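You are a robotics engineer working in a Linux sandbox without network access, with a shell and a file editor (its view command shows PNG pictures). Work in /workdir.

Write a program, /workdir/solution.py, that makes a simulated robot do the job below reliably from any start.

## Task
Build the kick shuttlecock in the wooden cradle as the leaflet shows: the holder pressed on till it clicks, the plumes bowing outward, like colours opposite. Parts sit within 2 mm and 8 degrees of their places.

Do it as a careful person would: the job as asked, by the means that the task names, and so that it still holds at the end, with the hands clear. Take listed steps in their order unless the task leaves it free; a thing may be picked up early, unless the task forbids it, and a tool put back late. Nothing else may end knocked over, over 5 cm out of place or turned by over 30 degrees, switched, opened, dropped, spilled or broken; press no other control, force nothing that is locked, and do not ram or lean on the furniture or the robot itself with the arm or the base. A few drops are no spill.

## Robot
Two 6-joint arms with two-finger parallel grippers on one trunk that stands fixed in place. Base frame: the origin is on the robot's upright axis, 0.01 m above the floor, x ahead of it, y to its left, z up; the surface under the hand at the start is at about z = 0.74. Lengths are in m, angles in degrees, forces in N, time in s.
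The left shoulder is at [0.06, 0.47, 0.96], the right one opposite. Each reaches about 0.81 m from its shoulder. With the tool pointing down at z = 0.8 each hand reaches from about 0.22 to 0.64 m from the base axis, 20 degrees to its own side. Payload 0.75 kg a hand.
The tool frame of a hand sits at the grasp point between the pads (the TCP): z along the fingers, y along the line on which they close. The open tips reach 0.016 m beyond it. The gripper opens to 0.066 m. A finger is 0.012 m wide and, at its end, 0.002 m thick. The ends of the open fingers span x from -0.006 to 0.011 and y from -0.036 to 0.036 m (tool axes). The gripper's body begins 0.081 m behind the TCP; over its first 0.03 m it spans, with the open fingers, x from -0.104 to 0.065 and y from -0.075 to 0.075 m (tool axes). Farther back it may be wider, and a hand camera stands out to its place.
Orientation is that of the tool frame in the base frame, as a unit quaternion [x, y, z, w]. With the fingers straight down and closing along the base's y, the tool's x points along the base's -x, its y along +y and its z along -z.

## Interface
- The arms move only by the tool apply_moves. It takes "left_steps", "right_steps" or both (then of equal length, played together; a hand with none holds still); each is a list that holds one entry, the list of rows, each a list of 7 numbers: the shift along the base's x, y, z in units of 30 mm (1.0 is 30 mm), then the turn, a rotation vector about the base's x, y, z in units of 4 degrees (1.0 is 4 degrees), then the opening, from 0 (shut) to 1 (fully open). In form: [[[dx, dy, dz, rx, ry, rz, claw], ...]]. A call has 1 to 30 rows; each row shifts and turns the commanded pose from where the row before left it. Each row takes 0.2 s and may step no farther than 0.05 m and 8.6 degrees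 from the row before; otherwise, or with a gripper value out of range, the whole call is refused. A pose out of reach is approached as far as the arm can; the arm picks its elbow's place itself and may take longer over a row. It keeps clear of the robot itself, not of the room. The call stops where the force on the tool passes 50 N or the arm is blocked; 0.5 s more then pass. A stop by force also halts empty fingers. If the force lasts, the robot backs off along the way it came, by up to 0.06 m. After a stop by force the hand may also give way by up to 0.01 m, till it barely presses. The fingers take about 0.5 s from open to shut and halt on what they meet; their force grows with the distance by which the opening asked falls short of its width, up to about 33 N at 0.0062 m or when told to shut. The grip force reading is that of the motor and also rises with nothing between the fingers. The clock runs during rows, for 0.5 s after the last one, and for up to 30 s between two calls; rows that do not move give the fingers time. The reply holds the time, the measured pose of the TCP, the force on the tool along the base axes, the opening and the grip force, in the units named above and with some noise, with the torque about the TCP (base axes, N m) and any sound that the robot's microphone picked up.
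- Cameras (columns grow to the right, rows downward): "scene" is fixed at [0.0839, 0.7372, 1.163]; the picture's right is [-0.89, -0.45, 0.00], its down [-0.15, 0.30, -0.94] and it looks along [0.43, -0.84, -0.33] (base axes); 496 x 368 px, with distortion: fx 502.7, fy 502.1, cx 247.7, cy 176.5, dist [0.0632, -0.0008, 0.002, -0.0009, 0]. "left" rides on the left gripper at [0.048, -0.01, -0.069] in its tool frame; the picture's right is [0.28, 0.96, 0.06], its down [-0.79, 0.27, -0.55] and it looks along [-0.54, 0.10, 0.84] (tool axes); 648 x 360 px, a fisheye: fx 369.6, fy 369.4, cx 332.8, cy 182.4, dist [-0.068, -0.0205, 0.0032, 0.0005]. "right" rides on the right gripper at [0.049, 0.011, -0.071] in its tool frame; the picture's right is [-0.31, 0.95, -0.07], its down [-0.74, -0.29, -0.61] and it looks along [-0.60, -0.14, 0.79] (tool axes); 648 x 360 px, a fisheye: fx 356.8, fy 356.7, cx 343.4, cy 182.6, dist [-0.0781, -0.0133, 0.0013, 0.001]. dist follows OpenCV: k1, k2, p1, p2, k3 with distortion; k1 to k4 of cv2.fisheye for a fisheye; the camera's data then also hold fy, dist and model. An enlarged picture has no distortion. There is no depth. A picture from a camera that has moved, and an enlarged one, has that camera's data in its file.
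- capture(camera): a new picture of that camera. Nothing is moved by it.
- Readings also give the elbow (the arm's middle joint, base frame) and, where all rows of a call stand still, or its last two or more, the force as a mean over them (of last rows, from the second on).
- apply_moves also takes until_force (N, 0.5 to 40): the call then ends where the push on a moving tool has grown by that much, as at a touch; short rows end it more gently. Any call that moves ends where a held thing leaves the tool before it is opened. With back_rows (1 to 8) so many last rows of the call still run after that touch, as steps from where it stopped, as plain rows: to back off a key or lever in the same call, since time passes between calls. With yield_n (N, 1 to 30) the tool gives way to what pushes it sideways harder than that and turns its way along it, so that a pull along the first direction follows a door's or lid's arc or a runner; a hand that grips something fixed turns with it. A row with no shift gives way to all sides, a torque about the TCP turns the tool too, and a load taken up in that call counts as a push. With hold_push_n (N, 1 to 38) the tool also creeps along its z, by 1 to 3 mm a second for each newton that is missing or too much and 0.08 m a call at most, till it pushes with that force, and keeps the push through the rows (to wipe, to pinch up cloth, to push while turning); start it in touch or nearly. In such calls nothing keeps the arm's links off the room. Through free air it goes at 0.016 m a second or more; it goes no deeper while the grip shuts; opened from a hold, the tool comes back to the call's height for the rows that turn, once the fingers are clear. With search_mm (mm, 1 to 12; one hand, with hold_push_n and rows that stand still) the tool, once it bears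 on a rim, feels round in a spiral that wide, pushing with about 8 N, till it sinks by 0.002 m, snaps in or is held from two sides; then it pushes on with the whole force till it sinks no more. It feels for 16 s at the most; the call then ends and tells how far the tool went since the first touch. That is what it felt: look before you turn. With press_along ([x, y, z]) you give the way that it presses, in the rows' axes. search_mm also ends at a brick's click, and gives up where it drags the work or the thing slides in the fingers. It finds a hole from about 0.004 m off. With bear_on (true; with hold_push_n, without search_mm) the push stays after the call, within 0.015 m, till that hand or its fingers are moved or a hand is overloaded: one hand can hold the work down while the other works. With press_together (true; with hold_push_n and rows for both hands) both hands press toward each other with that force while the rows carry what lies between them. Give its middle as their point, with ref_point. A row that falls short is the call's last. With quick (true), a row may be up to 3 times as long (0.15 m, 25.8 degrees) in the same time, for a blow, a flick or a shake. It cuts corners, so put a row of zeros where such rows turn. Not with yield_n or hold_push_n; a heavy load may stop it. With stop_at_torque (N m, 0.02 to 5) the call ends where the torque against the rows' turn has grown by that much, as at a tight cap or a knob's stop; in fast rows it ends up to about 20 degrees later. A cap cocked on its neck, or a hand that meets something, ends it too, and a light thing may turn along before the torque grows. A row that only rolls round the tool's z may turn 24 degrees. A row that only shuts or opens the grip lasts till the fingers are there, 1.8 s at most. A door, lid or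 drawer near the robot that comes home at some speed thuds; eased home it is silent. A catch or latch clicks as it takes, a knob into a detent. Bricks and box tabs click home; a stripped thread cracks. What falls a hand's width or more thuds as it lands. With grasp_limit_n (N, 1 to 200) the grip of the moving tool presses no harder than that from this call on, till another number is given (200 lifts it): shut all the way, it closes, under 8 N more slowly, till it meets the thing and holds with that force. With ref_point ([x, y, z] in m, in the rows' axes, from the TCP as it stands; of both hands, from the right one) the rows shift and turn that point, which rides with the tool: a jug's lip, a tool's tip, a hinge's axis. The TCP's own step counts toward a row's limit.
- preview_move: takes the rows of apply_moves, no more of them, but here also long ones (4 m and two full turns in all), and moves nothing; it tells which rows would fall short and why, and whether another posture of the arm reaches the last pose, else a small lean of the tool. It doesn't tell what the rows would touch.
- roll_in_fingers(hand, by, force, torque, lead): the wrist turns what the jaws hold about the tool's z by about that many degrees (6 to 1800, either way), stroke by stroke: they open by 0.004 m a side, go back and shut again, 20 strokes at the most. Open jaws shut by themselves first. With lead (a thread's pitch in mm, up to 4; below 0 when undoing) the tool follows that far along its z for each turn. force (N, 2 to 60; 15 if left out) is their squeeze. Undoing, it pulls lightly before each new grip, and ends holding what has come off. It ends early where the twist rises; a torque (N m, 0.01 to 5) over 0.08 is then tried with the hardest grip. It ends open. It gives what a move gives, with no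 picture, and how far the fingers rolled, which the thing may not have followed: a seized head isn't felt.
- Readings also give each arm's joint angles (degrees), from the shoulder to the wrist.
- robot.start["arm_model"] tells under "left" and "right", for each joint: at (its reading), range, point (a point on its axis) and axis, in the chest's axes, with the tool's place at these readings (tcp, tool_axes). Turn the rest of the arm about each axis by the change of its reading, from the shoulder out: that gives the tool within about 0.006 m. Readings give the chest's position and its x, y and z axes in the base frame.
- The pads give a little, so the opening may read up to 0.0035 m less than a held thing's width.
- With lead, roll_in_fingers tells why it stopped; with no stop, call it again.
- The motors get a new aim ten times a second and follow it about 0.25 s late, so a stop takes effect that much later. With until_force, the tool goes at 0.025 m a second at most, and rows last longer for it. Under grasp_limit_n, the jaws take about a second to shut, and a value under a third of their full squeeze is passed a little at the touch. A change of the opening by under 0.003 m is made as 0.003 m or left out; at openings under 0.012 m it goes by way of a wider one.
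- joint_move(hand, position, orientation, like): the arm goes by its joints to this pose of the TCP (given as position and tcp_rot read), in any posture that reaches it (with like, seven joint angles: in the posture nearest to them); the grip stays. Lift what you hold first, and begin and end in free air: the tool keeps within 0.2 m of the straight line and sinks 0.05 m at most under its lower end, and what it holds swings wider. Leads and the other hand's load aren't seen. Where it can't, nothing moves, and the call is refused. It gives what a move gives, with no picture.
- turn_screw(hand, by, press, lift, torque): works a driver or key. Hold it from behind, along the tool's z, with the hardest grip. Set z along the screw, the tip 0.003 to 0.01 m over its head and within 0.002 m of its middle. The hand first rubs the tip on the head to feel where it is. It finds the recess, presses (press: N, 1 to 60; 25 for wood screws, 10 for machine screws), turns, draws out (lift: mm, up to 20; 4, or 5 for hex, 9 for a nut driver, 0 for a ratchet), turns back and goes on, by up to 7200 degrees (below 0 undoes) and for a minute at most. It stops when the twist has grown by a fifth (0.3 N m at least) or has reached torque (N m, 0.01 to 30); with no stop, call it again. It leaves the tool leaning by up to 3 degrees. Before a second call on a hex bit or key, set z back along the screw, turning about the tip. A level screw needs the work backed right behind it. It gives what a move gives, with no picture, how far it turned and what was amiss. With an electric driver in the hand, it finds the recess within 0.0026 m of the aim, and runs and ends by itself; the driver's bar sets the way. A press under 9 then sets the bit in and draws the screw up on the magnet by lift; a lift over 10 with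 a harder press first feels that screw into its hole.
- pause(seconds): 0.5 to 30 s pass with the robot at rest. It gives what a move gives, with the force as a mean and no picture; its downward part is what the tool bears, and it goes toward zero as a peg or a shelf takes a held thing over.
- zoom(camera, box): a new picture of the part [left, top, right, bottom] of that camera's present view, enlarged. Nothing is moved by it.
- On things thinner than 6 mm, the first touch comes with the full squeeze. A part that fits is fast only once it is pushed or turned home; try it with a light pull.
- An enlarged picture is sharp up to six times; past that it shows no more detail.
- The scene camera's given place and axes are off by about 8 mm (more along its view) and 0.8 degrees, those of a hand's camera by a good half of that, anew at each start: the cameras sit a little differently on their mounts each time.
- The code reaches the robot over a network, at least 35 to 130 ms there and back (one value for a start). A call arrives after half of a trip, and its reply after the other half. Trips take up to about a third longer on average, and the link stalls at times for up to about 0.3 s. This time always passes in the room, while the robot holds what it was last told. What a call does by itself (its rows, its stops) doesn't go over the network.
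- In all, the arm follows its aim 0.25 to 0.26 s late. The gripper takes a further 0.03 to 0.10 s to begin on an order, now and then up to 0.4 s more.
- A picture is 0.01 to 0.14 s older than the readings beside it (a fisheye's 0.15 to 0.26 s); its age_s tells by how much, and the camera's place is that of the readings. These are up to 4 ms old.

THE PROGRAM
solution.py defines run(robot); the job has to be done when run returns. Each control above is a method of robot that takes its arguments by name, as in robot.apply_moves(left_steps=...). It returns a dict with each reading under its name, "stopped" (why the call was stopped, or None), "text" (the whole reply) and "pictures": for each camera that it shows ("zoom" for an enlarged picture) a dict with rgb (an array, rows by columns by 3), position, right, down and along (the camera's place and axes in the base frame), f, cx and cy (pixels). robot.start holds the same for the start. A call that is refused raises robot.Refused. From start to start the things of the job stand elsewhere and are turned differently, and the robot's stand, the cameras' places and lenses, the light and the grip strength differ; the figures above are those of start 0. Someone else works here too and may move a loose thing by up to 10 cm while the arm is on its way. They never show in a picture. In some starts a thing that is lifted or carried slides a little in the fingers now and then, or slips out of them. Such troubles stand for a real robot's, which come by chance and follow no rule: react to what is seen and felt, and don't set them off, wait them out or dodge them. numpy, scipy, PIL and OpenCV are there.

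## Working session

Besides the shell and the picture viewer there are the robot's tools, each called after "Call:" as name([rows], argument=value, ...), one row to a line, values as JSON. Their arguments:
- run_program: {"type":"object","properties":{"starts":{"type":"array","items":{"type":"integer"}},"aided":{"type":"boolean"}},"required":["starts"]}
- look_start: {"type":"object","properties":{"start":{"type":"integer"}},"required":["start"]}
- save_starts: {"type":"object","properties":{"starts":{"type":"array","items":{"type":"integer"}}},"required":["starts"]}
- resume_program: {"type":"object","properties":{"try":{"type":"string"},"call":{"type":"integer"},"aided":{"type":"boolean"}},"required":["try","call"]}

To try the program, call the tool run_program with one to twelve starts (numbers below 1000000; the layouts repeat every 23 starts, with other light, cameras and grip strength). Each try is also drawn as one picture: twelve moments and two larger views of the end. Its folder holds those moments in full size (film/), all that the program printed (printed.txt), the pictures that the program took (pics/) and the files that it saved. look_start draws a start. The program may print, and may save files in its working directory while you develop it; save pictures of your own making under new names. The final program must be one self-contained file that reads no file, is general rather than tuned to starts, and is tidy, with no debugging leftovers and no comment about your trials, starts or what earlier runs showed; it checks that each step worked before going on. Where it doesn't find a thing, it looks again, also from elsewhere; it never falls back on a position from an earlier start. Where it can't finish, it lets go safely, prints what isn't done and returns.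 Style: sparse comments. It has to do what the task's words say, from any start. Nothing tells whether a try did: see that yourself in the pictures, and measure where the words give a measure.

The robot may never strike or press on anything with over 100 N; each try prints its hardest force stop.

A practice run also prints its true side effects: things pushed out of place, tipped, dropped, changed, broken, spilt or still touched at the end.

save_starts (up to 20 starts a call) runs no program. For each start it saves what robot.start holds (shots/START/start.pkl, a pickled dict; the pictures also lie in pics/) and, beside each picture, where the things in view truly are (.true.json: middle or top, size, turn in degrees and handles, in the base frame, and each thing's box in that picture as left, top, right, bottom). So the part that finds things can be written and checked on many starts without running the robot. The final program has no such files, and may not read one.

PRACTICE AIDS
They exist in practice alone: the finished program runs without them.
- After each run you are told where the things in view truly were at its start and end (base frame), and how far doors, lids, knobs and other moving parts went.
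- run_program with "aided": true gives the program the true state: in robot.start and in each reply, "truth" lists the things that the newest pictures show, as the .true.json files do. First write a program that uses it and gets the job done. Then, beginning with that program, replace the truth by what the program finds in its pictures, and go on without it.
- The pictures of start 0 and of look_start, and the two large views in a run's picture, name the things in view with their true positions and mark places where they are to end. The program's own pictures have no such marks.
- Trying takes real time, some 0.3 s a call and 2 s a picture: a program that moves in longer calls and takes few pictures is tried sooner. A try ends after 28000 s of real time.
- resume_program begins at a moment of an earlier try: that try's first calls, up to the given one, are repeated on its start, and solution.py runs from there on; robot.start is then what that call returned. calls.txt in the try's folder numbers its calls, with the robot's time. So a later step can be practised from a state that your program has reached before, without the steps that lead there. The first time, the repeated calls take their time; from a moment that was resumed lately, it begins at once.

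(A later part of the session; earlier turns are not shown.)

```bash
cd /workdir && ls && wc -l src/*.py && cat src/a_geom.py
```

```text
cu.py
exp
lib.py
mont.py
pics
plot.py
runs
shapefit.py
shots
solution.py
src
start0
sv
t10.py
t11.py
t12.py
t13.py
t2.py
t4.py
t5.py
t6.py
t7.py
t8.py
t9.py
v
  157 src/a_geom.py
  249 src/b_arm.py
  107 src/c_shape.py
  162 src/d_fit.py
   32 src/dev.py
  104 src/e_find.py
  811 total
from functools import cached_property, lru_cache

import cv2
import numpy as np
from scipy import ndimage, sparse
from scipy.sparse.linalg import spsolve
from scipy.spatial import ConvexHull
from scipy.spatial.transform import Rotation

SIDES = ('left', 'right')
UP = np.array([0.0, 0.0, 1.0])
DEG = np.pi / 180
MM = 0.001


class Trouble(Exception):
    """A step that did not work."""


# ---------------------------------------------------------------- geometry

def norm(v):
    return np.linalg.norm(v, axis=-1)


def unit(v):
    v = np.asarray(v, float)
    return v / np.maximum(norm(v), 1e-12)[..., None]


def dot(a, b):
    return np.sum(a * b, axis=-1)


def rot(v):
    v = np.array(v, float)
    return Rotation.from_rotvec(v.reshape(-1, 3)).as_matrix().reshape(v.shape + (3,))


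def rotvec(R):
    return Rotation.from_matrix(np.array(R).reshape(-1, 3, 3)).as_rotvec().reshape(R.shape[:-1])


def pose(R=np.eye(3), p=(0, 0, 0)):
    R, p = np.asarray(R, float), np.asarray(p, float)
    T = np.zeros(np.broadcast_shapes(R.shape[:-2], p.shape[:-1]) + (4, 4))
    T[..., :3, :3], T[..., :3, 3], T[..., 3, 3] = R, p, 1
    return T


def turn(axis, angle):
    return pose(rot(np.multiply.outer(angle, np.eye(3)['xyz'.index(axis)])))


def inv(T):
    return np.linalg.inv(T)


def apply(T, points):
    points = np.asarray(points, float)
    moved = points @ np.swapaxes(T[..., :3, :3], -1, -2)
    return moved + (T[..., :3, 3] if points.ndim == 1 else T[..., None, :3, 3])


def shifted(T, by):
    return pose(T[..., :3, :3], T[..., :3, 3] + by)


def nudged(T, step):
    """T shifted by step[:3] and turned about its own origin by step[3:]."""
    return pose(rot(step[..., 3:]) @ T[..., :3, :3], T[..., :3, 3] + step[..., :3])


def between(A, B):
    """The step for which nudged(A, step) is B."""
    R = B[..., :3, :3] @ np.swapaxes(A[..., :3, :3], -1, -2)
    return np.concatenate([B[..., :3, 3] - A[..., :3, 3], rotvec(R)], axis=-1)


def grid(*axes):
    return [a.ravel() for a in np.meshgrid(*axes, indexing='ij')]


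def angle_about(axis, a, b):
    return np.arctan2(dot(np.cross(a, b), axis), dot(a, b) - dot(a, axis) * dot(b, axis))


def wrap(angle, period=2 * np.pi):
    return (angle + period / 2) % period - period / 2


class Chain:
    """Kinematics of one arm: a waist, two pitch joints and a spherical wrist."""
    USED = [0, 1, 3, 4, 5, 6]

    def __init__(self, start, side, zero_error=np.zeros(6), base_error=np.zeros(6)):
        model = start['arm_model'][side]
        chest = pose(np.transpose(start['chest axes']), start['chest position'])
        base = pose(p=model['point'][0])
        chest = chest @ nudged(base, base_error) @ inv(base)
        self.q0 = np.radians(model['at'])[self.USED] - zero_error
        self.range = np.radians(model['range'])[self.USED]
        self.points = apply(chest, np.array(model['point'])[self.USED])
        self.axes = unit(np.array(model['axis'])[self.USED] @ chest[:3, :3].T)
        tool = chest @ pose(np.transpose(model['tool_axes']), model['tcp'])
        self.tool = pose(rot(rotvec(tool[:3, :3])), tool[:3, 3])
        self.shoulder = self.points[1]

    def frames(self, q):
        R = rot((q - self.q0)[..., None] * self.axes)
        steps = pose(R, self.points - (R @ self.points[:, :, None])[..., 0])
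        out = [steps[..., 0, :, :]]
        for i in range(1, 6):
            out.append(out[-1] @ steps[..., i, :, :])
        return out

    def fk(self, q):
        return self.frames(q)[-1] @ self.tool

    def jacobian(self, q):
        frames = self.frames(q)
        tcp = apply(frames[-1], self.tool[:3, 3])
        axes = np.array([F[:3, :3] @ a for F, a in zip(frames, self.axes)])
        points = np.array([apply(F, p) for F, p in zip(frames, self.points)])
        return np.vstack([np.cross(axes, tcp - points).T, axes.T])

    def ik(self, T, flip=1):
        """Closed form, elbow up; flip is the sign of the wrist's bend. NaN when out of reach."""
        a, P = self.axes, self.points
        move = T @ inv(self.tool)
        reach = apply(move, P[4]) - P[1]
        upper, fore, span = norm(P[2] - P[1]), norm(P[4] - P[2]), norm(reach)
        d = np.zeros(reach.shape[:-1] + (6,))
        bend = (span ** 2 - upper ** 2 - fore ** 2) / (2 * upper * fore)
        d[..., 0] = angle_about(a[0], P[4] - P[1], reach)
        d[..., 2] = np.arccos(np.clip(bend, -1, 1)) - angle_about(a[2], P[2] - P[1], P[4] - P[2])

        def joint(i):
            return rot(d[..., i, None] * a[i])

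        def back(R, v):
            return np.einsum('...ji,...j->...i', R, v)

        d[..., 1] = angle_about(a[1], P[2] - P[1] + joint(2) @ (P[4] - P[2]), back(joint(0), reach))
        rest = np.swapaxes(joint(0) @ joint(1) @ joint(2), -1, -2) @ move[..., :3, :3]
        forward = a[3] * np.sign(a[3] @ (P[4] - P[2]))
        along = rest @ self.tool[:3, 2]
        d[..., 4] = flip * np.arccos(np.clip(along @ forward, -1, 1)) - angle_about(a[4], forward, self.tool[:3, 2])
        d[..., 3] = angle_about(a[3], joint(4) @ self.tool[:3, 2], along)
        d[..., 5] = angle_about(a[5], self.tool[:3, 0], back(joint(3) @ joint(4), rest @ self.tool[:3, 0]))
        return np.where((np.abs(bend) < 1)[..., None], wrap(self.q0 + d), np.nan)

    def refine(self, T, q):
        for _ in range(4):
            J = self.jacobian(q)
            q = q + np.linalg.solve(J.T @ J + 1e-5 * np.eye(6), J.T @ between(self.fk(q), T))
        return q
```

```bash
cd /workdir && cat src/b_arm.py src/c_shape.py
```

```text
# ---------------------------------------------------------------- arms and their cameras

OPEN = 0.066


class View:
    """An undistorted picture; T is the camera's pose (x right, y down, z along the view)."""

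    def __init__(self, picture, arm, q):
        self.rgb, self.f = picture['rgb'], picture['f']
        self.centre = np.array([picture['cx'], picture['cy']])
        self.size = np.array(self.rgb.shape[1::-1])
        self.shift = np.zeros(2)
        self.side = arm.side
        self.joints = {arm.side: q, arm.other.side: arm.other.q}
        self.gaps = {a.side: a.gap for a in (arm, arm.other)}
        self.locate(arm)

    def locate(self, arm):
        self.tools = {a.side: a.chain.fk(self.joints[a.side]) for a in (arm, arm.other)}
        self.T, self.white = self.tools[arm.side] @ arm.mount, arm.white

    @cached_property
    def image(self):
        return cv2.GaussianBlur(np.float32(self.rgb / self.white), (0, 0), 0.6)

    @cached_property
    def clear(self):
        """1 where the picture shows the room, 0 where a hand is in the way."""
        uv = np.transpose(grid(*(np.arange(3.5, n, 8) for n in self.size)))
        hidden = self.behind_hands(self.T[:3, 3] + self.ray(uv)).reshape(len(np.arange(3.5, self.size[0], 8)), -1).T
        return cv2.resize(cv2.erode(np.float32(~hidden), None), tuple(self.size))

    def project(self, points):
        local = (np.asarray(points) - self.T[:3, 3]) @ self.T[:3, :3]
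        return self.f * local[..., :2] / np.maximum(local[..., 2:], 1e-4) + self.centre + self.shift

    def ray(self, uv):
        xy = (np.asarray(uv) - self.centre) / self.f
        return unit(np.concatenate([xy, np.ones_like(xy[..., :1])], axis=-1)) @ self.T[:3, :3].T

    def behind_hands(self, points):
        hidden = np.zeros(len(points), bool)
        for side, T in self.tools.items():
            hidden |= hand_shape(self.gaps[side]).crossed(apply(inv(T), points), apply(inv(T), self.T[:3, 3]), 0.6 * MM).any(1)
        return hidden


class Arm:
    """One arm: its calibration, its last readings and the pose it was last told."""

    def __init__(self, robot, side):
        self.robot, self.side, self.other = robot, side, None
        self.nominal = Chain(robot.start, side)
        self.lens = robot.start['pictures'][side]
        self.given_mount = inv(self.nominal.tool) @ self.picture_pose(self.lens)
        self.correct(np.zeros(18))
        self.white = np.full(3, 210.0)
        self.sent = np.eye(4)
        self.opening = OPEN
        self.read(robot.start)

    def correct(self, error):
        """Sets the errors of the joints' zeros, of the arm's base and of the camera's mount."""
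        self.error = error
        self.chain = Chain(self.robot.start, self.side, error[:6], error[6:12])
        self.mount = nudged(self.given_mount, error[12:])

    @staticmethod
    def picture_pose(picture):
        axes = np.transpose([picture['right'], picture['down'], picture['along']])
        return pose(rot(rotvec(axes)), picture['position'])

    def read(self, reply):
        T = pose(Rotation.from_quat(reply[self.side + '_tcp_rot']).as_matrix(), reply[self.side + '_position'])
        q = np.radians(reply[self.side + '_joint angles'])[Chain.USED]
        weight = np.repeat([20.0, 1.0], 3)
        J = self.nominal.jacobian(q) * weight[:, None]
        self.q = q + np.linalg.solve(J.T @ J + np.eye(6), J.T @ (weight * between(self.nominal.fk(q), T)))
        self.gap = reply[self.side + '_finger_gap']
        self.force = np.array(reply[self.side + '_contact_force'])

    @property
    def T(self):
        return self.chain.fk(self.q)

    @property
    def command(self):
        first = self.chain.fk(self.nominal.q0)
        return pose(self.sent[:3, :3] @ first[:3, :3], first[:3, 3] + self.sent[:3, 3])

    def play(self, poses, **options):
        """Sends the commanded pose through these poses, one row each."""
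        for first in range(0, len(poses), 30):
            rows = []
            for T in poses[first:first + 30]:
                step = between(self.command, T)
                step = np.r_[step[:3].round(4), (step[3:] / DEG).round(1) * DEG]
                self.sent = nudged(self.sent, step)
                rows.append(np.r_[step[:3] / 0.03, step[3:] / (4 * DEG), self.opening / OPEN].tolist())
            reply = self.robot.apply_moves(**{self.side + '_steps': [rows]}, **options)
            self.read(reply)
            if reply['stopped']:
                raise Trouble(f'the {self.side} arm was stopped: {reply["stopped"]}')
        return reply

    def follow(self, path, pace=1.0):
        """Goes through these joint positions; pace is the share of the longest row."""
        path = [self.chain.refine(self.command, self.q)] + list(path)
        fine = self.chain.fk(np.concatenate([np.linspace(a, b, 200) for a, b in zip(path, path[1:])]))
        steps = between(fine[:-1], fine[1:])
        length = np.r_[0, np.cumsum(np.maximum(norm(steps[:, :3]) / 0.04, norm(steps[:, 3:]) / (6.5 * DEG)))]
        marks = np.linspace(0, length[-1], int(length[-1] / pace) + 2)[1:-1]
        self.play(list(fine[np.searchsorted(length, marks)]) + [fine[-1]] * 3)

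    def zoom(self, direction, half_angle):
        """Enlarged picture round a direction given in the camera's axes."""
        lens = self.lens
        theta = np.arccos(unit(direction)[2])
        radius = theta * (1 + np.polyval(np.r_[lens['dist'][::-1], 0], theta ** 2))
        middle = unit(direction[:2]) * radius * lens['f'] + [lens['cx'], lens['cy']]
        size = lens['rgb'].shape[1::-1]
        half = max(half_angle * lens['f'], 30)
        middle = np.clip(middle, 0, size)
        box = np.r_[np.clip(middle - half, 0, size), np.clip(middle + half, 0, size)]
        picture = self.robot.zoom(camera=self.side, box=[int(round(x)) for x in box])['pictures']['zoom']
        return View(picture, self, self.nominal.refine(self.picture_pose(picture) @ inv(self.given_mount), self.q))

    def look(self, point, radius):
        local = apply(inv(self.T @ self.mount), point)
        return self.zoom(local, np.arctan(radius / norm(local)))


# ---------------------------------------------------------------- self-calibration

def skew(v):
    return np.cross(np.eye(3), v[..., None, :])


def nearest_point(origins, rays):
    across = np.eye(3) - rays[:, :, None] * rays[:, None, :]
    return np.linalg.solve(across.sum(0) + 1e-9 * np.eye(3), np.einsum('nij,nj->i', across, origins))


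def feature_tracks(views):
    """Lists of (view number, pixel) that show one and the same point of the room."""
    sift, matcher = cv2.SIFT_create(1500, contrastThreshold=0.02), cv2.BFMatcher()
    greys = [cv2.cvtColor(v.rgb, cv2.COLOR_RGB2GRAY) for v in views]
    features = []
    for view, grey in zip(views, greys):
        brightest = np.percentile([g for v, g in zip(views, greys) if v.side == view.side], 80, axis=0)
        room = cv2.erode(np.uint8(brightest > 0.55 * np.median(brightest)), np.ones((15, 15)))
        keys, codes = sift.detectAndCompute(grey, room)
        keep = [i for i, k in enumerate(keys) if k.size < 12]
        codes = codes[keep]
        features.append((np.array([keys[i].pt for i in keep]) - 0.25, np.sqrt(codes / codes.sum(1, keepdims=True))))
    parent = {}

    def root(node):
        while parent.setdefault(node, node) != node:
            node = parent[node]
        return node

    for i, (uv_i, codes_i) in enumerate(features):
        for j, (uv_j, codes_j) in enumerate(features[:i]):
            pairs = np.array([(a.queryIdx, a.trainIdx) for a, b in matcher.knnMatch(codes_i, codes_j, k=2)
                              if a.distance < 0.75 * b.distance])
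            if len(pairs) < 16:
                continue
            a = (uv_i[pairs[:, 0]] - views[i].centre) / views[i].f
            b = (uv_j[pairs[:, 1]] - views[j].centre) / views[j].f
            _, good = cv2.findEssentialMat(a, b, np.eye(3), cv2.RANSAC, 0.999, 1 / views[i].f)
            if good is not None and good.sum() >= 14:
                for m, n in pairs[good.ravel() > 0]:
                    parent[root((i, m))] = root((j, n))
    tracks = {}
    for node in list(parent):
        tracks.setdefault(root(node), []).append((node[0], features[node[0]][0][node[1]]))
    return [t for t in tracks.values() if len({i for i, _ in t}) == len(t) >= 3]


def camera_poses(arms, views):
    """Where the arms' models put the views, and how that changes with the arms' errors."""
    model, slope = np.zeros((len(views), 4, 4)), np.zeros((len(views), 6, 2, 18))
    for k, arm in enumerate(arms):
        own = [i for i, v in enumerate(views) if v.side == arm.side]
        q, error = np.array([views[i].joints[arm.side] for i in own]), arm.error
        model[own] = arm.chain.fk(q) @ arm.mount
        for j, step in enumerate(1e-6 * np.eye(18)):
            arm.correct(error + step)
            slope[own, :, k, j] = between(model[own], arm.chain.fk(q) @ arm.mount) / 1e-6
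        arm.correct(error)
    return model, slope.reshape(-1, 36)


def calibrate(arms, views):
    """Bundle adjustment for the arms' errors; gives the points of the room that it used."""
    points, seen = [], []
    for track in feature_tracks(views):
        origins = np.array([views[i].T[:3, 3] for i, _ in track])
        rays = np.array([views[i].ray(uv) for i, uv in track])
        point = nearest_point(origins, rays)
        if dot(unit(point - origins), rays).min() > np.cos(0.12) and 0.1 < norm(point - origins).min() < 1.2:
            seen += [(i, len(points), *((uv - views[i].centre) / views[i].f)) for i, uv in track]
            points.append(point)
    if len(points) < 60:
        raise Trouble('too few features in the pictures to calibrate the arms')
    points, seen = np.array(points), np.array(seen)
    cam, pt, xy = seen[:, 0].astype(int), seen[:, 1].astype(int), seen[:, 2:]
    gain = np.array([v.f for v in views])[cam] / 0.3
    poses, n = np.array([v.T for v in views]), len(views)
    tie = np.tile(np.repeat([1 / (0.35 * MM), 1 / (0.045 * DEG)], 3), n)
    prior = np.tile(1 / np.repeat([0.8 * DEG, 2.5 * DEG, 3 * MM, 0.25 * DEG, 4 * MM, 0.4 * DEG], 3), 2)
    for step in range(30):
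        R, offset = poses[cam, :3, :3], points[pt] - poses[cam, :3, 3]
        local = np.einsum('nji,nj->ni', R, offset)
        miss = (local[:, :2] / local[:, 2:] - xy) * gain[:, None]
        weight = 1 / np.hypot(1, norm(miss) / max(1.5, 60 * 0.75 ** step))
        P = np.concatenate([np.tile(np.eye(2), (len(cam), 1, 1)), -(local[:, :2] / local[:, 2:])[..., None]], axis=2)
        P = P @ np.swapaxes(R, 1, 2) * (gain * weight / local[:, 2])[:, None, None]
        columns = np.c_[36 + 6 * cam[:, None] + np.arange(6), 36 + 6 * n + 3 * pt[:, None] + np.arange(3)]
        J = sparse.csr_matrix((np.concatenate([-P, P @ skew(offset), P], axis=2).ravel(),
                               (np.repeat(np.arange(2 * len(cam)), 9), np.repeat(columns, 2, axis=0).ravel())))
        model, slope = camera_poses(arms, views)
        K = np.diag(np.r_[prior, tie])
        K[36:, :36] = -tie[:, None] * slope
        off = np.r_[prior * np.ravel([arm.error for arm in arms]), tie * between(model, poses).ravel()]
        H = J.T @ J + sparse.block_diag([K.T @ K, sparse.identity(points.size) * 10])
        change = -spsolve(H.tocsc(), J.T @ (miss * weight[:, None]).ravel() + np.r_[K.T @ off, np.zeros(points.size)])
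        for arm, part in zip(arms, change[:36].reshape(2, 18)):
            arm.correct(arm.error + part)
        poses = nudged(poses, change[36:36 + 6 * n].reshape(n, 6))
        points = points + change[36 + 6 * n:].reshape(-1, 3)
    for arm in arms:
        own = [v for v in views if v.side == arm.side]
        pixels = np.concatenate([cv2.blur(v.rgb, (4, 4))[::4, ::4].reshape(-1, 3) for v in own]).astype(float)
        paleness = pixels[:, :2].mean(1) + pixels.min(1)
        arm.white = np.median(pixels[paleness >= np.percentile(paleness, 96)], axis=0)
        for view in own:
            view.locate(arm)
        log(arm.side, arm.error / np.repeat([DEG, DEG, MM, DEG, MM, DEG], 3), arm.white)  # dev
    log('calib', len(points), np.median(norm(miss)), off[36:].reshape(-1, 6).std(0))  # dev
    for view, T in zip(views, poses):
        view.T = T
    if np.median(norm(miss)) > 2:
        raise Trouble('the calibration of the arms does not fit the pictures')
    return points[np.bincount(pt, norm(miss) < 2) >= 3]


# ---------------------------------------------------------------- shapes (sizes in mm)

class Shape:
    """Convex pieces, each (colour, corners), and the rims of holes, each (colour, corners, face's z)."""

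    def __init__(self, pieces, holes=(), spacing=1.0):
        edges, planes = [], []
        for number, (colour, corners) in enumerate(pieces):
            hull = ConvexHull(corners)
            planes.append(hull.equations[np.unique(hull.equations.round(4), axis=0, return_index=True)[1]])
            for face, k in zip(*np.nonzero(hull.neighbors > np.arange(hull.nsimplex)[:, None])):
                n, m = hull.equations[[face, hull.neighbors[face, k]], :3]
                if n @ m < 0.9999:
                    edges.append((*hull.points[np.delete(hull.simplices[face], k)], n, m, n + m, colour, number))
        for colour, rim, z in holes:
            for a, b in zip(rim, np.roll(rim, 1, axis=0)):
                edges.append((a, b, z * UP, z * UP, rim.mean(0) - (a + b) / 2, colour, -1))
        a, b, n, m, out, colour, owner = map(np.array, zip(*edges))
        count = np.ceil(norm(b - a) / spacing).astype(int)
        i = np.repeat(np.arange(len(a)), count)
        share = np.concatenate([(np.arange(c) + 0.5) / c for c in count])
        self.points = (a[i] + share[:, None] * (b - a)[i]) * MM
        self.steps = ((b - a) / count[:, None])[i] * MM
        self.normals, self.out, self.colour, self.owner = np.array([n[i], m[i]]), unit(out[i]), colour[i], owner[i]
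        self.planes = np.concatenate(planes) * [1, 1, 1, MM]
        self.first = np.cumsum([0] + [len(p) for p in planes[:-1]])
        self.middle = (self.points.min(0) + self.points.max(0)) / 2
        self.radius = norm(self.points - self.middle).max()

    def heights(self, points):
        return points @ self.planes[:, :3].T + self.planes[:, 3]

    def gaps(self, points):
        """For each point and piece, about how far outside it lies."""
        return np.maximum.reduceat(self.heights(points), self.first, axis=-1)

    def crossed(self, points, eye, grow):
        """For each point and piece, whether the line to the eye runs through the piece."""
        start = self.heights(points) - grow
        rise = self.heights(eye) - grow - start
        at = -start / np.where(np.abs(rise) < 1e-12, 1e-12, rise)
        enter = np.maximum.reduceat(np.where(rise <= -1e-12, at, 0), self.first, axis=-1)
        leave = np.minimum.reduceat(np.where(rise <= -1e-12, 1, at), self.first, axis=-1)
        return np.maximum(enter, 0) < np.minimum(leave, 1)


def circle(r, z, x=0, y=0, sides=40):
    angle = (np.arange(sides) + 0.5) * 2 * np.pi / sides
    return np.c_[x + r * np.cos(angle), y + r * np.sin(angle), np.full(sides, z)]


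def square(width, z, x=0, y=0):
    return circle(width / np.sqrt(2), z, x, y, 4)


def lathe(*profile):
    return np.concatenate([circle(r, z) for r, z in profile])


def box(xs, ys, zs):
    return np.transpose(grid(xs, ys, zs)).astype(float)


def spine(z):
    """How far the plume bows out along its x at this height."""
    return np.interp(z, [20, 30, 40, 50, 58, 70, 85, 100, 114.6, 126.2], [0, 0.25, 1.2, 2.7, 4.4, 8.5, 14.6, 22.4, 31.8, 43])


def plume_shape(colour):
    shaft = [circle(1.78 - 0.0135 * z, z, spine(z), 0, 12) for z in (20, 30, 40, 50, 58)]
    vane = [[(spine(z) + x, y, z) for x, y in ((-0.3, 0), (0.3, 0), (0, -half), (0, half))]
            for z, half in ((57.5, 1.8), (70, 7.6), (85, 13), (100, 13), (114.6, 12.5), (126.2, 6.8))]
    return Shape([('white', np.r_[square(2.4, 0), square(4.2, 2), square(4.2, 20)])]
                 + [('white', np.r_[a, b]) for a, b in zip(shaft, shaft[1:])]
                 + [(colour, np.r_[a, b]) for a, b in zip(vane, vane[1:])])


def disc_shape(colour, radius, height):
    return Shape([(colour, lathe((radius, 0), (radius, height)))],
                 [(colour, circle(4, height), 1), (colour, circle(4, 0), -1)])


def finger_corners(gap):
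    levels = [(15.2, (-1.5, 8.6), (-0.15, 1.35)), (-27.5, (-17.6, 17), (4.35, 21.5)),
              (-42, (-24, 29), (5.8, 25)), (-52, (-27, 27), (6.8, 26)), (-79, (-19, 19), (7, 26))]
    return [box(xs, np.add(ys, gap / 2), [z]) for z, xs, ys in levels]


@lru_cache(64)
def hand_shape(gap):
    levels = finger_corners(gap / MM)
    fingers = [np.r_[a, b] * [1, side, 1] for side in (1, -1) for a, b in zip(levels, levels[1:])]
    body = [box((-25, 25), (-76, 76), (-101, -77)), box((-42, 32), (-32, 32), (-200, -101)),
            box((20, 65), (-26, 26), (-93, -74)),
            np.r_[box([-42], (-22, 22), (-134, -86)), box([-104], (-22, 22), (-136, -96)), box([-118], (-22, 22), [-123])]]
    return Shape([('black', corners) for corners in fingers + body], spacing=8)


SOCKETS = turn('z', np.arange(4) * np.pi / 2) @ pose(p=(5.85, 0, 26))
FOOT = Shape([('black', lathe((19, 0), (19, 8), (18, 9))), ('black', lathe((3.5, 9), (3.5, 24.5), (2.5, 25.5)))])
HOLDER = Shape([('blue', lathe((12, 0), (12, 26)))],
               [('blue', apply(T, square(4.9, 0)), 1) for T in SOCKETS] + [('blue', circle(3.8, 0), -1)])
CRADLE = Shape([('wood', np.r_[square(90, 0), square(90, 11), square(88, 12)]), ('steel', lathe((26, 12), (26, 15)))]
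               + [('steel', np.r_[circle(6.1, 12, x, y, 16), circle(4.5, 15.5, x, y, 16)]) for x, y, _ in square(72, 0)],
               [('steel', circle(19.7, 15), 1)])
```

```bash
cd /workdir && cat src/d_fit.py src/e_find.py src/dev.py
```

```text
# ---------------------------------------------------------------- fitting shapes to pictures

# Ranges of hue, saturation and value, with the leaflet's paper as white.
COLOURS = {
    'pink': ((320, 345), (0.38, 2), (0.3, 9)),
    'green': ((100, 146), (0.33, 2), (0.2, 9)),
    'red': ((351, 369), (0.55, 2), (0.3, 9)),
    'yellow': ((44, 58), (0.57, 2), (0.45, 9)),
    'blue': ((214, 236), (0.48, 2), (0.12, 9)),
    'black': (None, (-1, 0.3), (-1, 0.36)),
    'white': (None, (-1, 0.17), (0.5, 9)),
    'steel': (None, (-1, 0.19), (0.45, 9)),
    'wood': ((28, 46), (0.28, 0.7), (0.2, 9)),
}


def likeness(colour, rgb):
    h, s, v = np.moveaxis(cv2.cvtColor(np.float32(rgb), cv2.COLOR_RGB2HSV), -1, 0)
    hue, saturation, value = COLOURS[colour]

    def within(x, limits, soft):
        return np.clip(1 + np.minimum(x - limits[0], limits[1] - x) / soft, 0, 1)

    like = within(s, saturation, 0.13) * within(v, value, 0.1)
    if hue:
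        middle = (hue[0] + hue[1]) / 2
        like *= within(middle + wrap(h - middle, 360), hue, 4 + (hue[1] - hue[0]) / 5)
    return like


class Body:
    """A shape at a pose T, given in the base frame or, while it is held, in that hand's tool frame."""

    def __init__(self, shape, T=None, scale=1.0, hand=None):
        self.shape, self.T, self.scale, self.hand = shape, T, scale, hand

    def pose_in(self, view):
        return view.tools[self.hand] @ self.T if self.hand else self.T

    def local(self, view, points):
        return apply(inv(self.pose_in(view)), points) / self.scale


class Outline:
    """The edges of a body that one view shows, with the picture's likeliest edges near each."""

    def __init__(self, body, view, others, reach):
        self.body, self.view = body, view
        shape, T, eye = body.shape, body.pose_in(view), view.T[:3, 3]
        own_eye = body.local(view, eye)
        facing = dot(shape.normals, unit(own_eye - shape.points))
        rim = (facing[0] * facing[1] < 0) | ((shape.owner < 0) & (facing[0] > 0.15))
        crease = (facing.min(0) > 0.1) & (dot(*shape.normals) < 0.5)
        i = np.flatnonzero(rim | crease)
        world = apply(T, body.scale * shape.points[i])
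        uv = view.project(world)
        seen = np.all((uv > 4) & (uv < view.size - 5), axis=1)
        i, world = i[seen], world[seen]
        lifted = shape.points[i] + (shape.owner[i] < 0)[:, None] * shape.normals[0, i] * 0.1 * MM
        hidden = shape.crossed(lifted, own_eye, 0.03 * MM) & (shape.owner[i, None] != np.arange(len(shape.first)))
        hidden = hidden.any(1) | view.behind_hands(world)
        for other in others:
            if other is not body:
                hidden |= other.shape.crossed(other.local(view, world), other.local(view, eye), -0.1 * MM).any(1)
        self.i, world = i[~hidden], world[~hidden]
        self.rim = rim[self.i]
        if not len(world):
            return
        self.uv = view.project(world)
        along = view.project(world + shape.steps[self.i] @ T[:3, :3].T) - self.uv
        outward = view.project(world + MM * shape.out[self.i] @ T[:3, :3].T) - self.uv
        self.normal = unit(along[:, ::-1] * [1, -1])
        self.normal *= np.where(dot(self.normal, outward) < 0, -1, 1)[:, None]
        self.weight = np.minimum(norm(along) / 4, 1) * np.where(self.rim, 1, 0.5)
        self.distance = norm(world - eye).mean()
        self.zoom = view.f / self.distance
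        self.find_edges(max(reach * self.zoom, 3))

    def find_edges(self, span):
        step = max(span / 20, 1)
        n = int(span / step) + 4
        line = np.float32(self.uv[:, None] + (step * np.arange(-n, n + 1))[:, None] * self.normal[:, None])
        rgb = cv2.remap(self.view.image, line, None, cv2.INTER_LINEAR, borderMode=cv2.BORDER_REPLICATE)
        colours, like = self.body.shape.colour[self.i], np.zeros(rgb.shape[:2])
        for colour in set(colours):
            like[colours == colour] = likeness(colour, rgb[colours == colour])

        def at(array, shift):
            return array[:, 3 + shift:2 * n - 2 + shift]

        before, here, after = (norm(at(rgb, k + 1) - at(rgb, k - 1)) for k in (-1, 0, 1))
        contrast = norm(at(rgb, 2) - at(rgb, -2)) / (0.1 + norm(at(rgb, 0)))
        inside, outside = np.maximum(at(like, -1), at(like, -2)), np.minimum(at(like, 2), at(like, 3))
        score = inside * (1 - 0.6 * outside) * np.clip((contrast - 0.03) / 0.2, 0, 1)
        score *= (here >= before) & (here > after)
        place = step * (np.arange(3 - n, n - 2) + (after - before) / np.maximum(2 * (2 * here - before - after), 1e-6))
        best = np.argsort(-score, axis=1)[:, :4]
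        self.score = np.take_along_axis(score, best, 1)
        self.place = np.take_along_axis(place, best, 1) * (self.score > 0)

    def pull(self, width):
        """Per edge point: where it is, how far off the picture's edge lies in pixels, and the trust in that."""
        world = apply(self.body.pose_in(self.view), self.body.scale * self.body.shape.points[self.i])
        miss = self.place - dot(self.view.project(world) - self.uv, self.normal)[:, None]
        trust = self.score * np.exp(-0.5 * miss ** 2 / ((width * self.zoom) ** 2 + 0.8 ** 2))
        total = trust.sum(1)
        return world, dot(trust, miss) / (total + 1e-9), total / (total + 0.1) * self.weight


def fit(doubts, views, reach, others=(), wobble=0.4 * MM):
    """Moves bodies onto their edges in the views and tells for each the share of its outline that matches.

    doubts gives for each body the spread of its shift, turn and scale; each view may be off by wobble.
    """
    bodies = list(doubts)
    first = [(b.T, b.scale) for b in bodies]
    for view in views:
        view.shift = np.zeros(2)
    n = 7 * len(bodies)
    while True:
        outlines = [Outline(b, v, {*bodies, *others}, reach) for b in bodies for v in views]
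        outlines = [o for o in outlines if len(o.i) > 3]
        zooms = {o.view: o.zoom for o in outlines}
        spread = np.r_[np.ravel([doubts[b] for b in bodies]), np.repeat([wobble * zooms.get(v, 1) for v in views], 2)]
        for width in reach * np.geomspace(0.6, 0.15, 7):
            off = [np.r_[between(T, b.T), b.scale - scale] for b, (T, scale) in zip(bodies, first)]
            H, g = np.diag(spread ** -2), -np.concatenate(off + [v.shift for v in views]) / spread ** 2
            for o in outlines:
                world, miss, trust = o.pull(width)
                T, camera = o.body.pose_in(o.view), o.view.T
                local = apply(inv(camera), world)
                slope = np.c_[o.normal, -dot(o.normal, local[:, :2]) / local[:, 2]] * o.view.f / local[:, 2:]
                carrier = T[:3, :3] @ o.body.T[:3, :3].T
                slope, lever = slope @ camera[:3, :3].T @ carrier, (world - T[:3, 3]) @ carrier
                J = np.c_[slope, np.cross(lever, slope), dot(slope, lever) / o.body.scale, o.normal]
                k = np.r_[7 * bodies.index(o.body) + np.arange(7), n + 2 * views.index(o.view) + np.arange(2)]
                trust = trust / ((width * o.zoom) ** 2 + 0.8 ** 2)
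                H[np.ix_(k, k)] += J.T @ (J * trust[:, None])
                g[k] += J.T @ (trust * miss)
            change = np.linalg.solve(H, g)
            for body, step in zip(bodies, change[:n].reshape(-1, 7)):
                body.T, body.scale = nudged(body.T, step[:6]), body.scale + step[6]
            for view, step in zip(views, change[n:].reshape(-1, 2)):
                view.shift = view.shift + step
        if reach < 0.9 * MM:
            break
        reach = max(reach / 2, 0.8 * MM)
    fit.outlines, fit.cov = outlines, inv(H)  # dev
    return [match([o for o in outlines if o.body is body]) for body in bodies]


def match(outlines):
    """The matching share of some outlines, as a geometric mean over their colours."""
    if not outlines:
        return 0.0
    colour = np.concatenate([o.body.shape.colour[o.i] for o in outlines])
    trust = np.concatenate([o.pull(0.2 * MM)[2] * o.rim for o in outlines])
    weight = np.concatenate([o.weight * o.rim for o in outlines])
    good, length = np.transpose([(trust[colour == c].sum(), weight[colour == c].sum()) for c in set(colour)])
    return float(np.exp(np.average(np.log((good + 0.1) / (length + 5)), weights=np.clip(length, 1, 60))))


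# ---------------------------------------------------------------- finding the parts

LOOSE = np.r_[[10 * MM] * 3, [20 * DEG] * 3, 1e-5]
LEVEL = np.r_[[10 * MM] * 3, 0.3 * DEG, 0.3 * DEG, 20 * DEG, 1e-5]


def sample(image, uv):
    flat = np.float32(uv).reshape(-1, 2)
    rows = np.resize(flat, (len(flat) // 4096 + 1, min(len(flat), 4096), 2))
    return cv2.remap(image, rows, None, cv2.INTER_LINEAR).ravel()[:len(flat)].reshape(uv.shape[:-1])


def evidence(views, colour, blur):
    """A function that tells how much the views agree that points in the room have this colour."""
    maps = [cv2.GaussianBlur(likeness(colour, v.image), (0, 0), blur * v.f) * v.clear for v in views]

    def at(points):
        total = count = 0
        for view, like in zip(views, maps):
            uv = view.project(points)
            total, count = total + sample(like, uv), count + sample(view.clear, uv)
        return total / np.maximum(count + 0.3, 2.5)

    return at


def showing(views, point, most=8):
    good = [v for v in views if sample(v.clear, v.project([point]))[0] > 0.5]
    return sorted(good, key=lambda v: norm(v.T[:3, 3] - point))[:most]


def blobs(views, colour, radii, low, high, most):
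    """The places in a box that look most like a level ring of this colour and these radii."""
    cell = np.array([2.5, 2.5, 5]) * MM
    points = np.stack(np.meshgrid(*map(np.arange, low, high, cell), indexing='ij'), axis=-1)
    r = np.hypot(*np.ogrid[-16:17, -16:17]) * cell[0]
    on = (r >= radii[0]) & (r <= radii[1])
    off = (r < radii[0] - 4 * MM) | ((r > radii[1] + 4 * MM) & (r < radii[1] + 12 * MM))
    score = cv2.filter2D(evidence(views, colour, 0.002)(points), -1, on / on.sum() - off / off.sum())
    peaks = (score == ndimage.maximum_filter(score, (11, 11, 99))) & (score > 0.1)
    return points[peaks][np.argsort(-score[peaks])[:most]]


class Part(Body):
    """A body that can be looked for; mark is the middle of its ring of colour, radii are that ring's."""

    def __init__(self, name, shape, colour, mark, radii):
        super().__init__(shape)
        self.name, self.colour, self.mark, self.radii = name, colour, np.array(mark) * MM, np.array(radii) * MM

    def marked_at(self, R, place):
        return pose(R, place - R @ self.mark * self.scale)

    def guesses(self, views, place, fallen):
        turns = np.array([(0, 0, spin) for spin in (0, 30, 60)] + [(0, 180, 0)] * fallen
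                         + [(yaw, tilt, 0) for yaw in range(0, 360, 40) for tilt in (40, 90, 135)] * fallen)
        return self.marked_at(Rotation.from_euler('ZYZ', turns, degrees=True).as_matrix(), place)

    def search(self, views, low, high, others=(), fallen=False):
        """The poses in a box at which this part matches the views, as (match, pose), the best first."""
        found = []
        for place in blobs(views, self.colour, self.radii * self.scale, low, high, 8):
            if any(q > 0.6 and self.shape.gaps(apply(inv(T), place) / self.scale).min() < 4 * MM for q, T in found):
                continue
            near = showing(views, place)
            if len(near) < 2:
                continue
            trials = [Body(self.shape, T, self.scale) for T in self.guesses(near, place, fallen)]
            matches = [fit({t: LEVEL if abs(t.T[2, 2]) > 0.999 else LOOSE}, near, 5 * MM, others)[0] for t in trials]
            found.append((max(matches), trials[np.argmax(matches)].T))
        found.sort(key=lambda f: -f[0])
        return [(q, T) for k, (q, T) in enumerate(found) if not any(self.overlaps(T, U) for _, U in found[:k])]

    def overlaps(self, T, U):
        """Whether two poses claim the same patch of colour."""
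        points = self.shape.points[self.shape.colour == self.colour][::5] * self.scale
        return np.median(self.shape.gaps(apply(inv(U) @ T, points) / self.scale).min(1)) < 4 * MM


class Plume(Part):
    def __init__(self, colour):
        super().__init__(colour + ' plume', plume_shape(colour), colour, (spine(98), 0, 98), (0, 6))

    def guesses(self, views, place, fallen):
        """The pose that puts vane and shaft on their colours, by a random search."""
        rng = np.random.default_rng(0)
        shaft = np.array([(spine(z), 0, z) for z in (2, 8, 15, 25, 35, 45, 54)]) * MM * self.scale
        vane = np.array([(spine(z), y, z) for z, w in ((72, 4), (88, 9), (108, 9), (122, 4)) for y in (-w, w)])
        vane = vane * MM * self.scale
        n = 20000
        R = Rotation.from_euler('ZYZ', rng.uniform((0, 70, 0), (360, 110, 360), (n, 3)), degrees=True).as_matrix()
        R = R @ turn('y', -np.arctan2(self.mark[0], self.mark[2]))[:3, :3]
        places = place + rng.normal(0, 2 * MM, (n, 3)) + R @ [0.5, 0, 0.87] * rng.normal(0, 10 * MM, (n, 1))
        for blur in (0.01, 0.007, 0.005, 0.003):
            white, coloured = evidence(views, 'white', blur), evidence(views, self.colour, blur)
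            for _ in range(2):
                T = self.marked_at(R, places)
                score = np.sqrt(white(apply(T, shaft))).mean(1) * coloured(apply(T, vane)).mean(1)
                best = np.repeat(np.argsort(-score)[:100], 20)
                jitter = rng.normal(0, 4 * blur, (2000, 3)) + unit(self.mark) * rng.normal(0, 40 * blur, (2000, 1))
                R, places = R[best] @ rot(jitter), places[best] + rng.normal(0, 0.25 * blur, (2000, 3))
        return T[best[:1]]


import pickle, time, io
np.set_printoptions(suppress=True, linewidth=220, precision=2)
_T0 = time.time()
LOGFILE = 'log.txt'
def log(*a):
    if LOGFILE is None:
        print(*a); return
    with open(LOGFILE, 'a') as f:
        print(f'[{time.time()-_T0:.0f}]', *[round(float(x), 3) if isinstance(x, float) else x for x in a], file=f)
def pack(v):
    d = {k: x for k, x in v.__dict__.items() if not k.startswith('_') and k not in ('image', 'clear')}
    d['rgb'] = cv2.imencode('.png', v.rgb)[1]
    return d
def unpack(d):
    v = View.__new__(View); v.__dict__.update(d); v.rgb = cv2.imdecode(d['rgb'], 1)
    return v

def overlay(view, outlines, crop=None, size=480):
    os_ = [o for o in outlines if o.view is view]
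    P = [(view.project(w), t / o.weight.clip(1e-9)) for o in os_ for w, m, t in [o.pull(0.2 * MM)]]
    lo, span = np.zeros(2), float(view.size.max())
    if crop and P:
        a = np.concatenate([p for p, _ in P]); span = np.ptp(a, axis=0).max() * crop + 8; lo = (a.min(0) + a.max(0)) / 2 - span / 2
    k = size / span
    im = cv2.warpAffine(view.rgb, np.array([[k, 0, -lo[0] * k], [0, k, -lo[1] * k]]), (size, size), flags=cv2.INTER_CUBIC)
    im = np.uint8(255 * (im / 255) ** 0.8)
    for p, t in P:
        for q, w in zip((p - lo) * k, t):
            cv2.circle(im, tuple(int(x) for x in (q * 16).clip(-1e6, 1e6)), 14, (0, 255, 255) if w > .5 else (255, 0, 0), -1, cv2.LINE_AA, 4)
    return im
```

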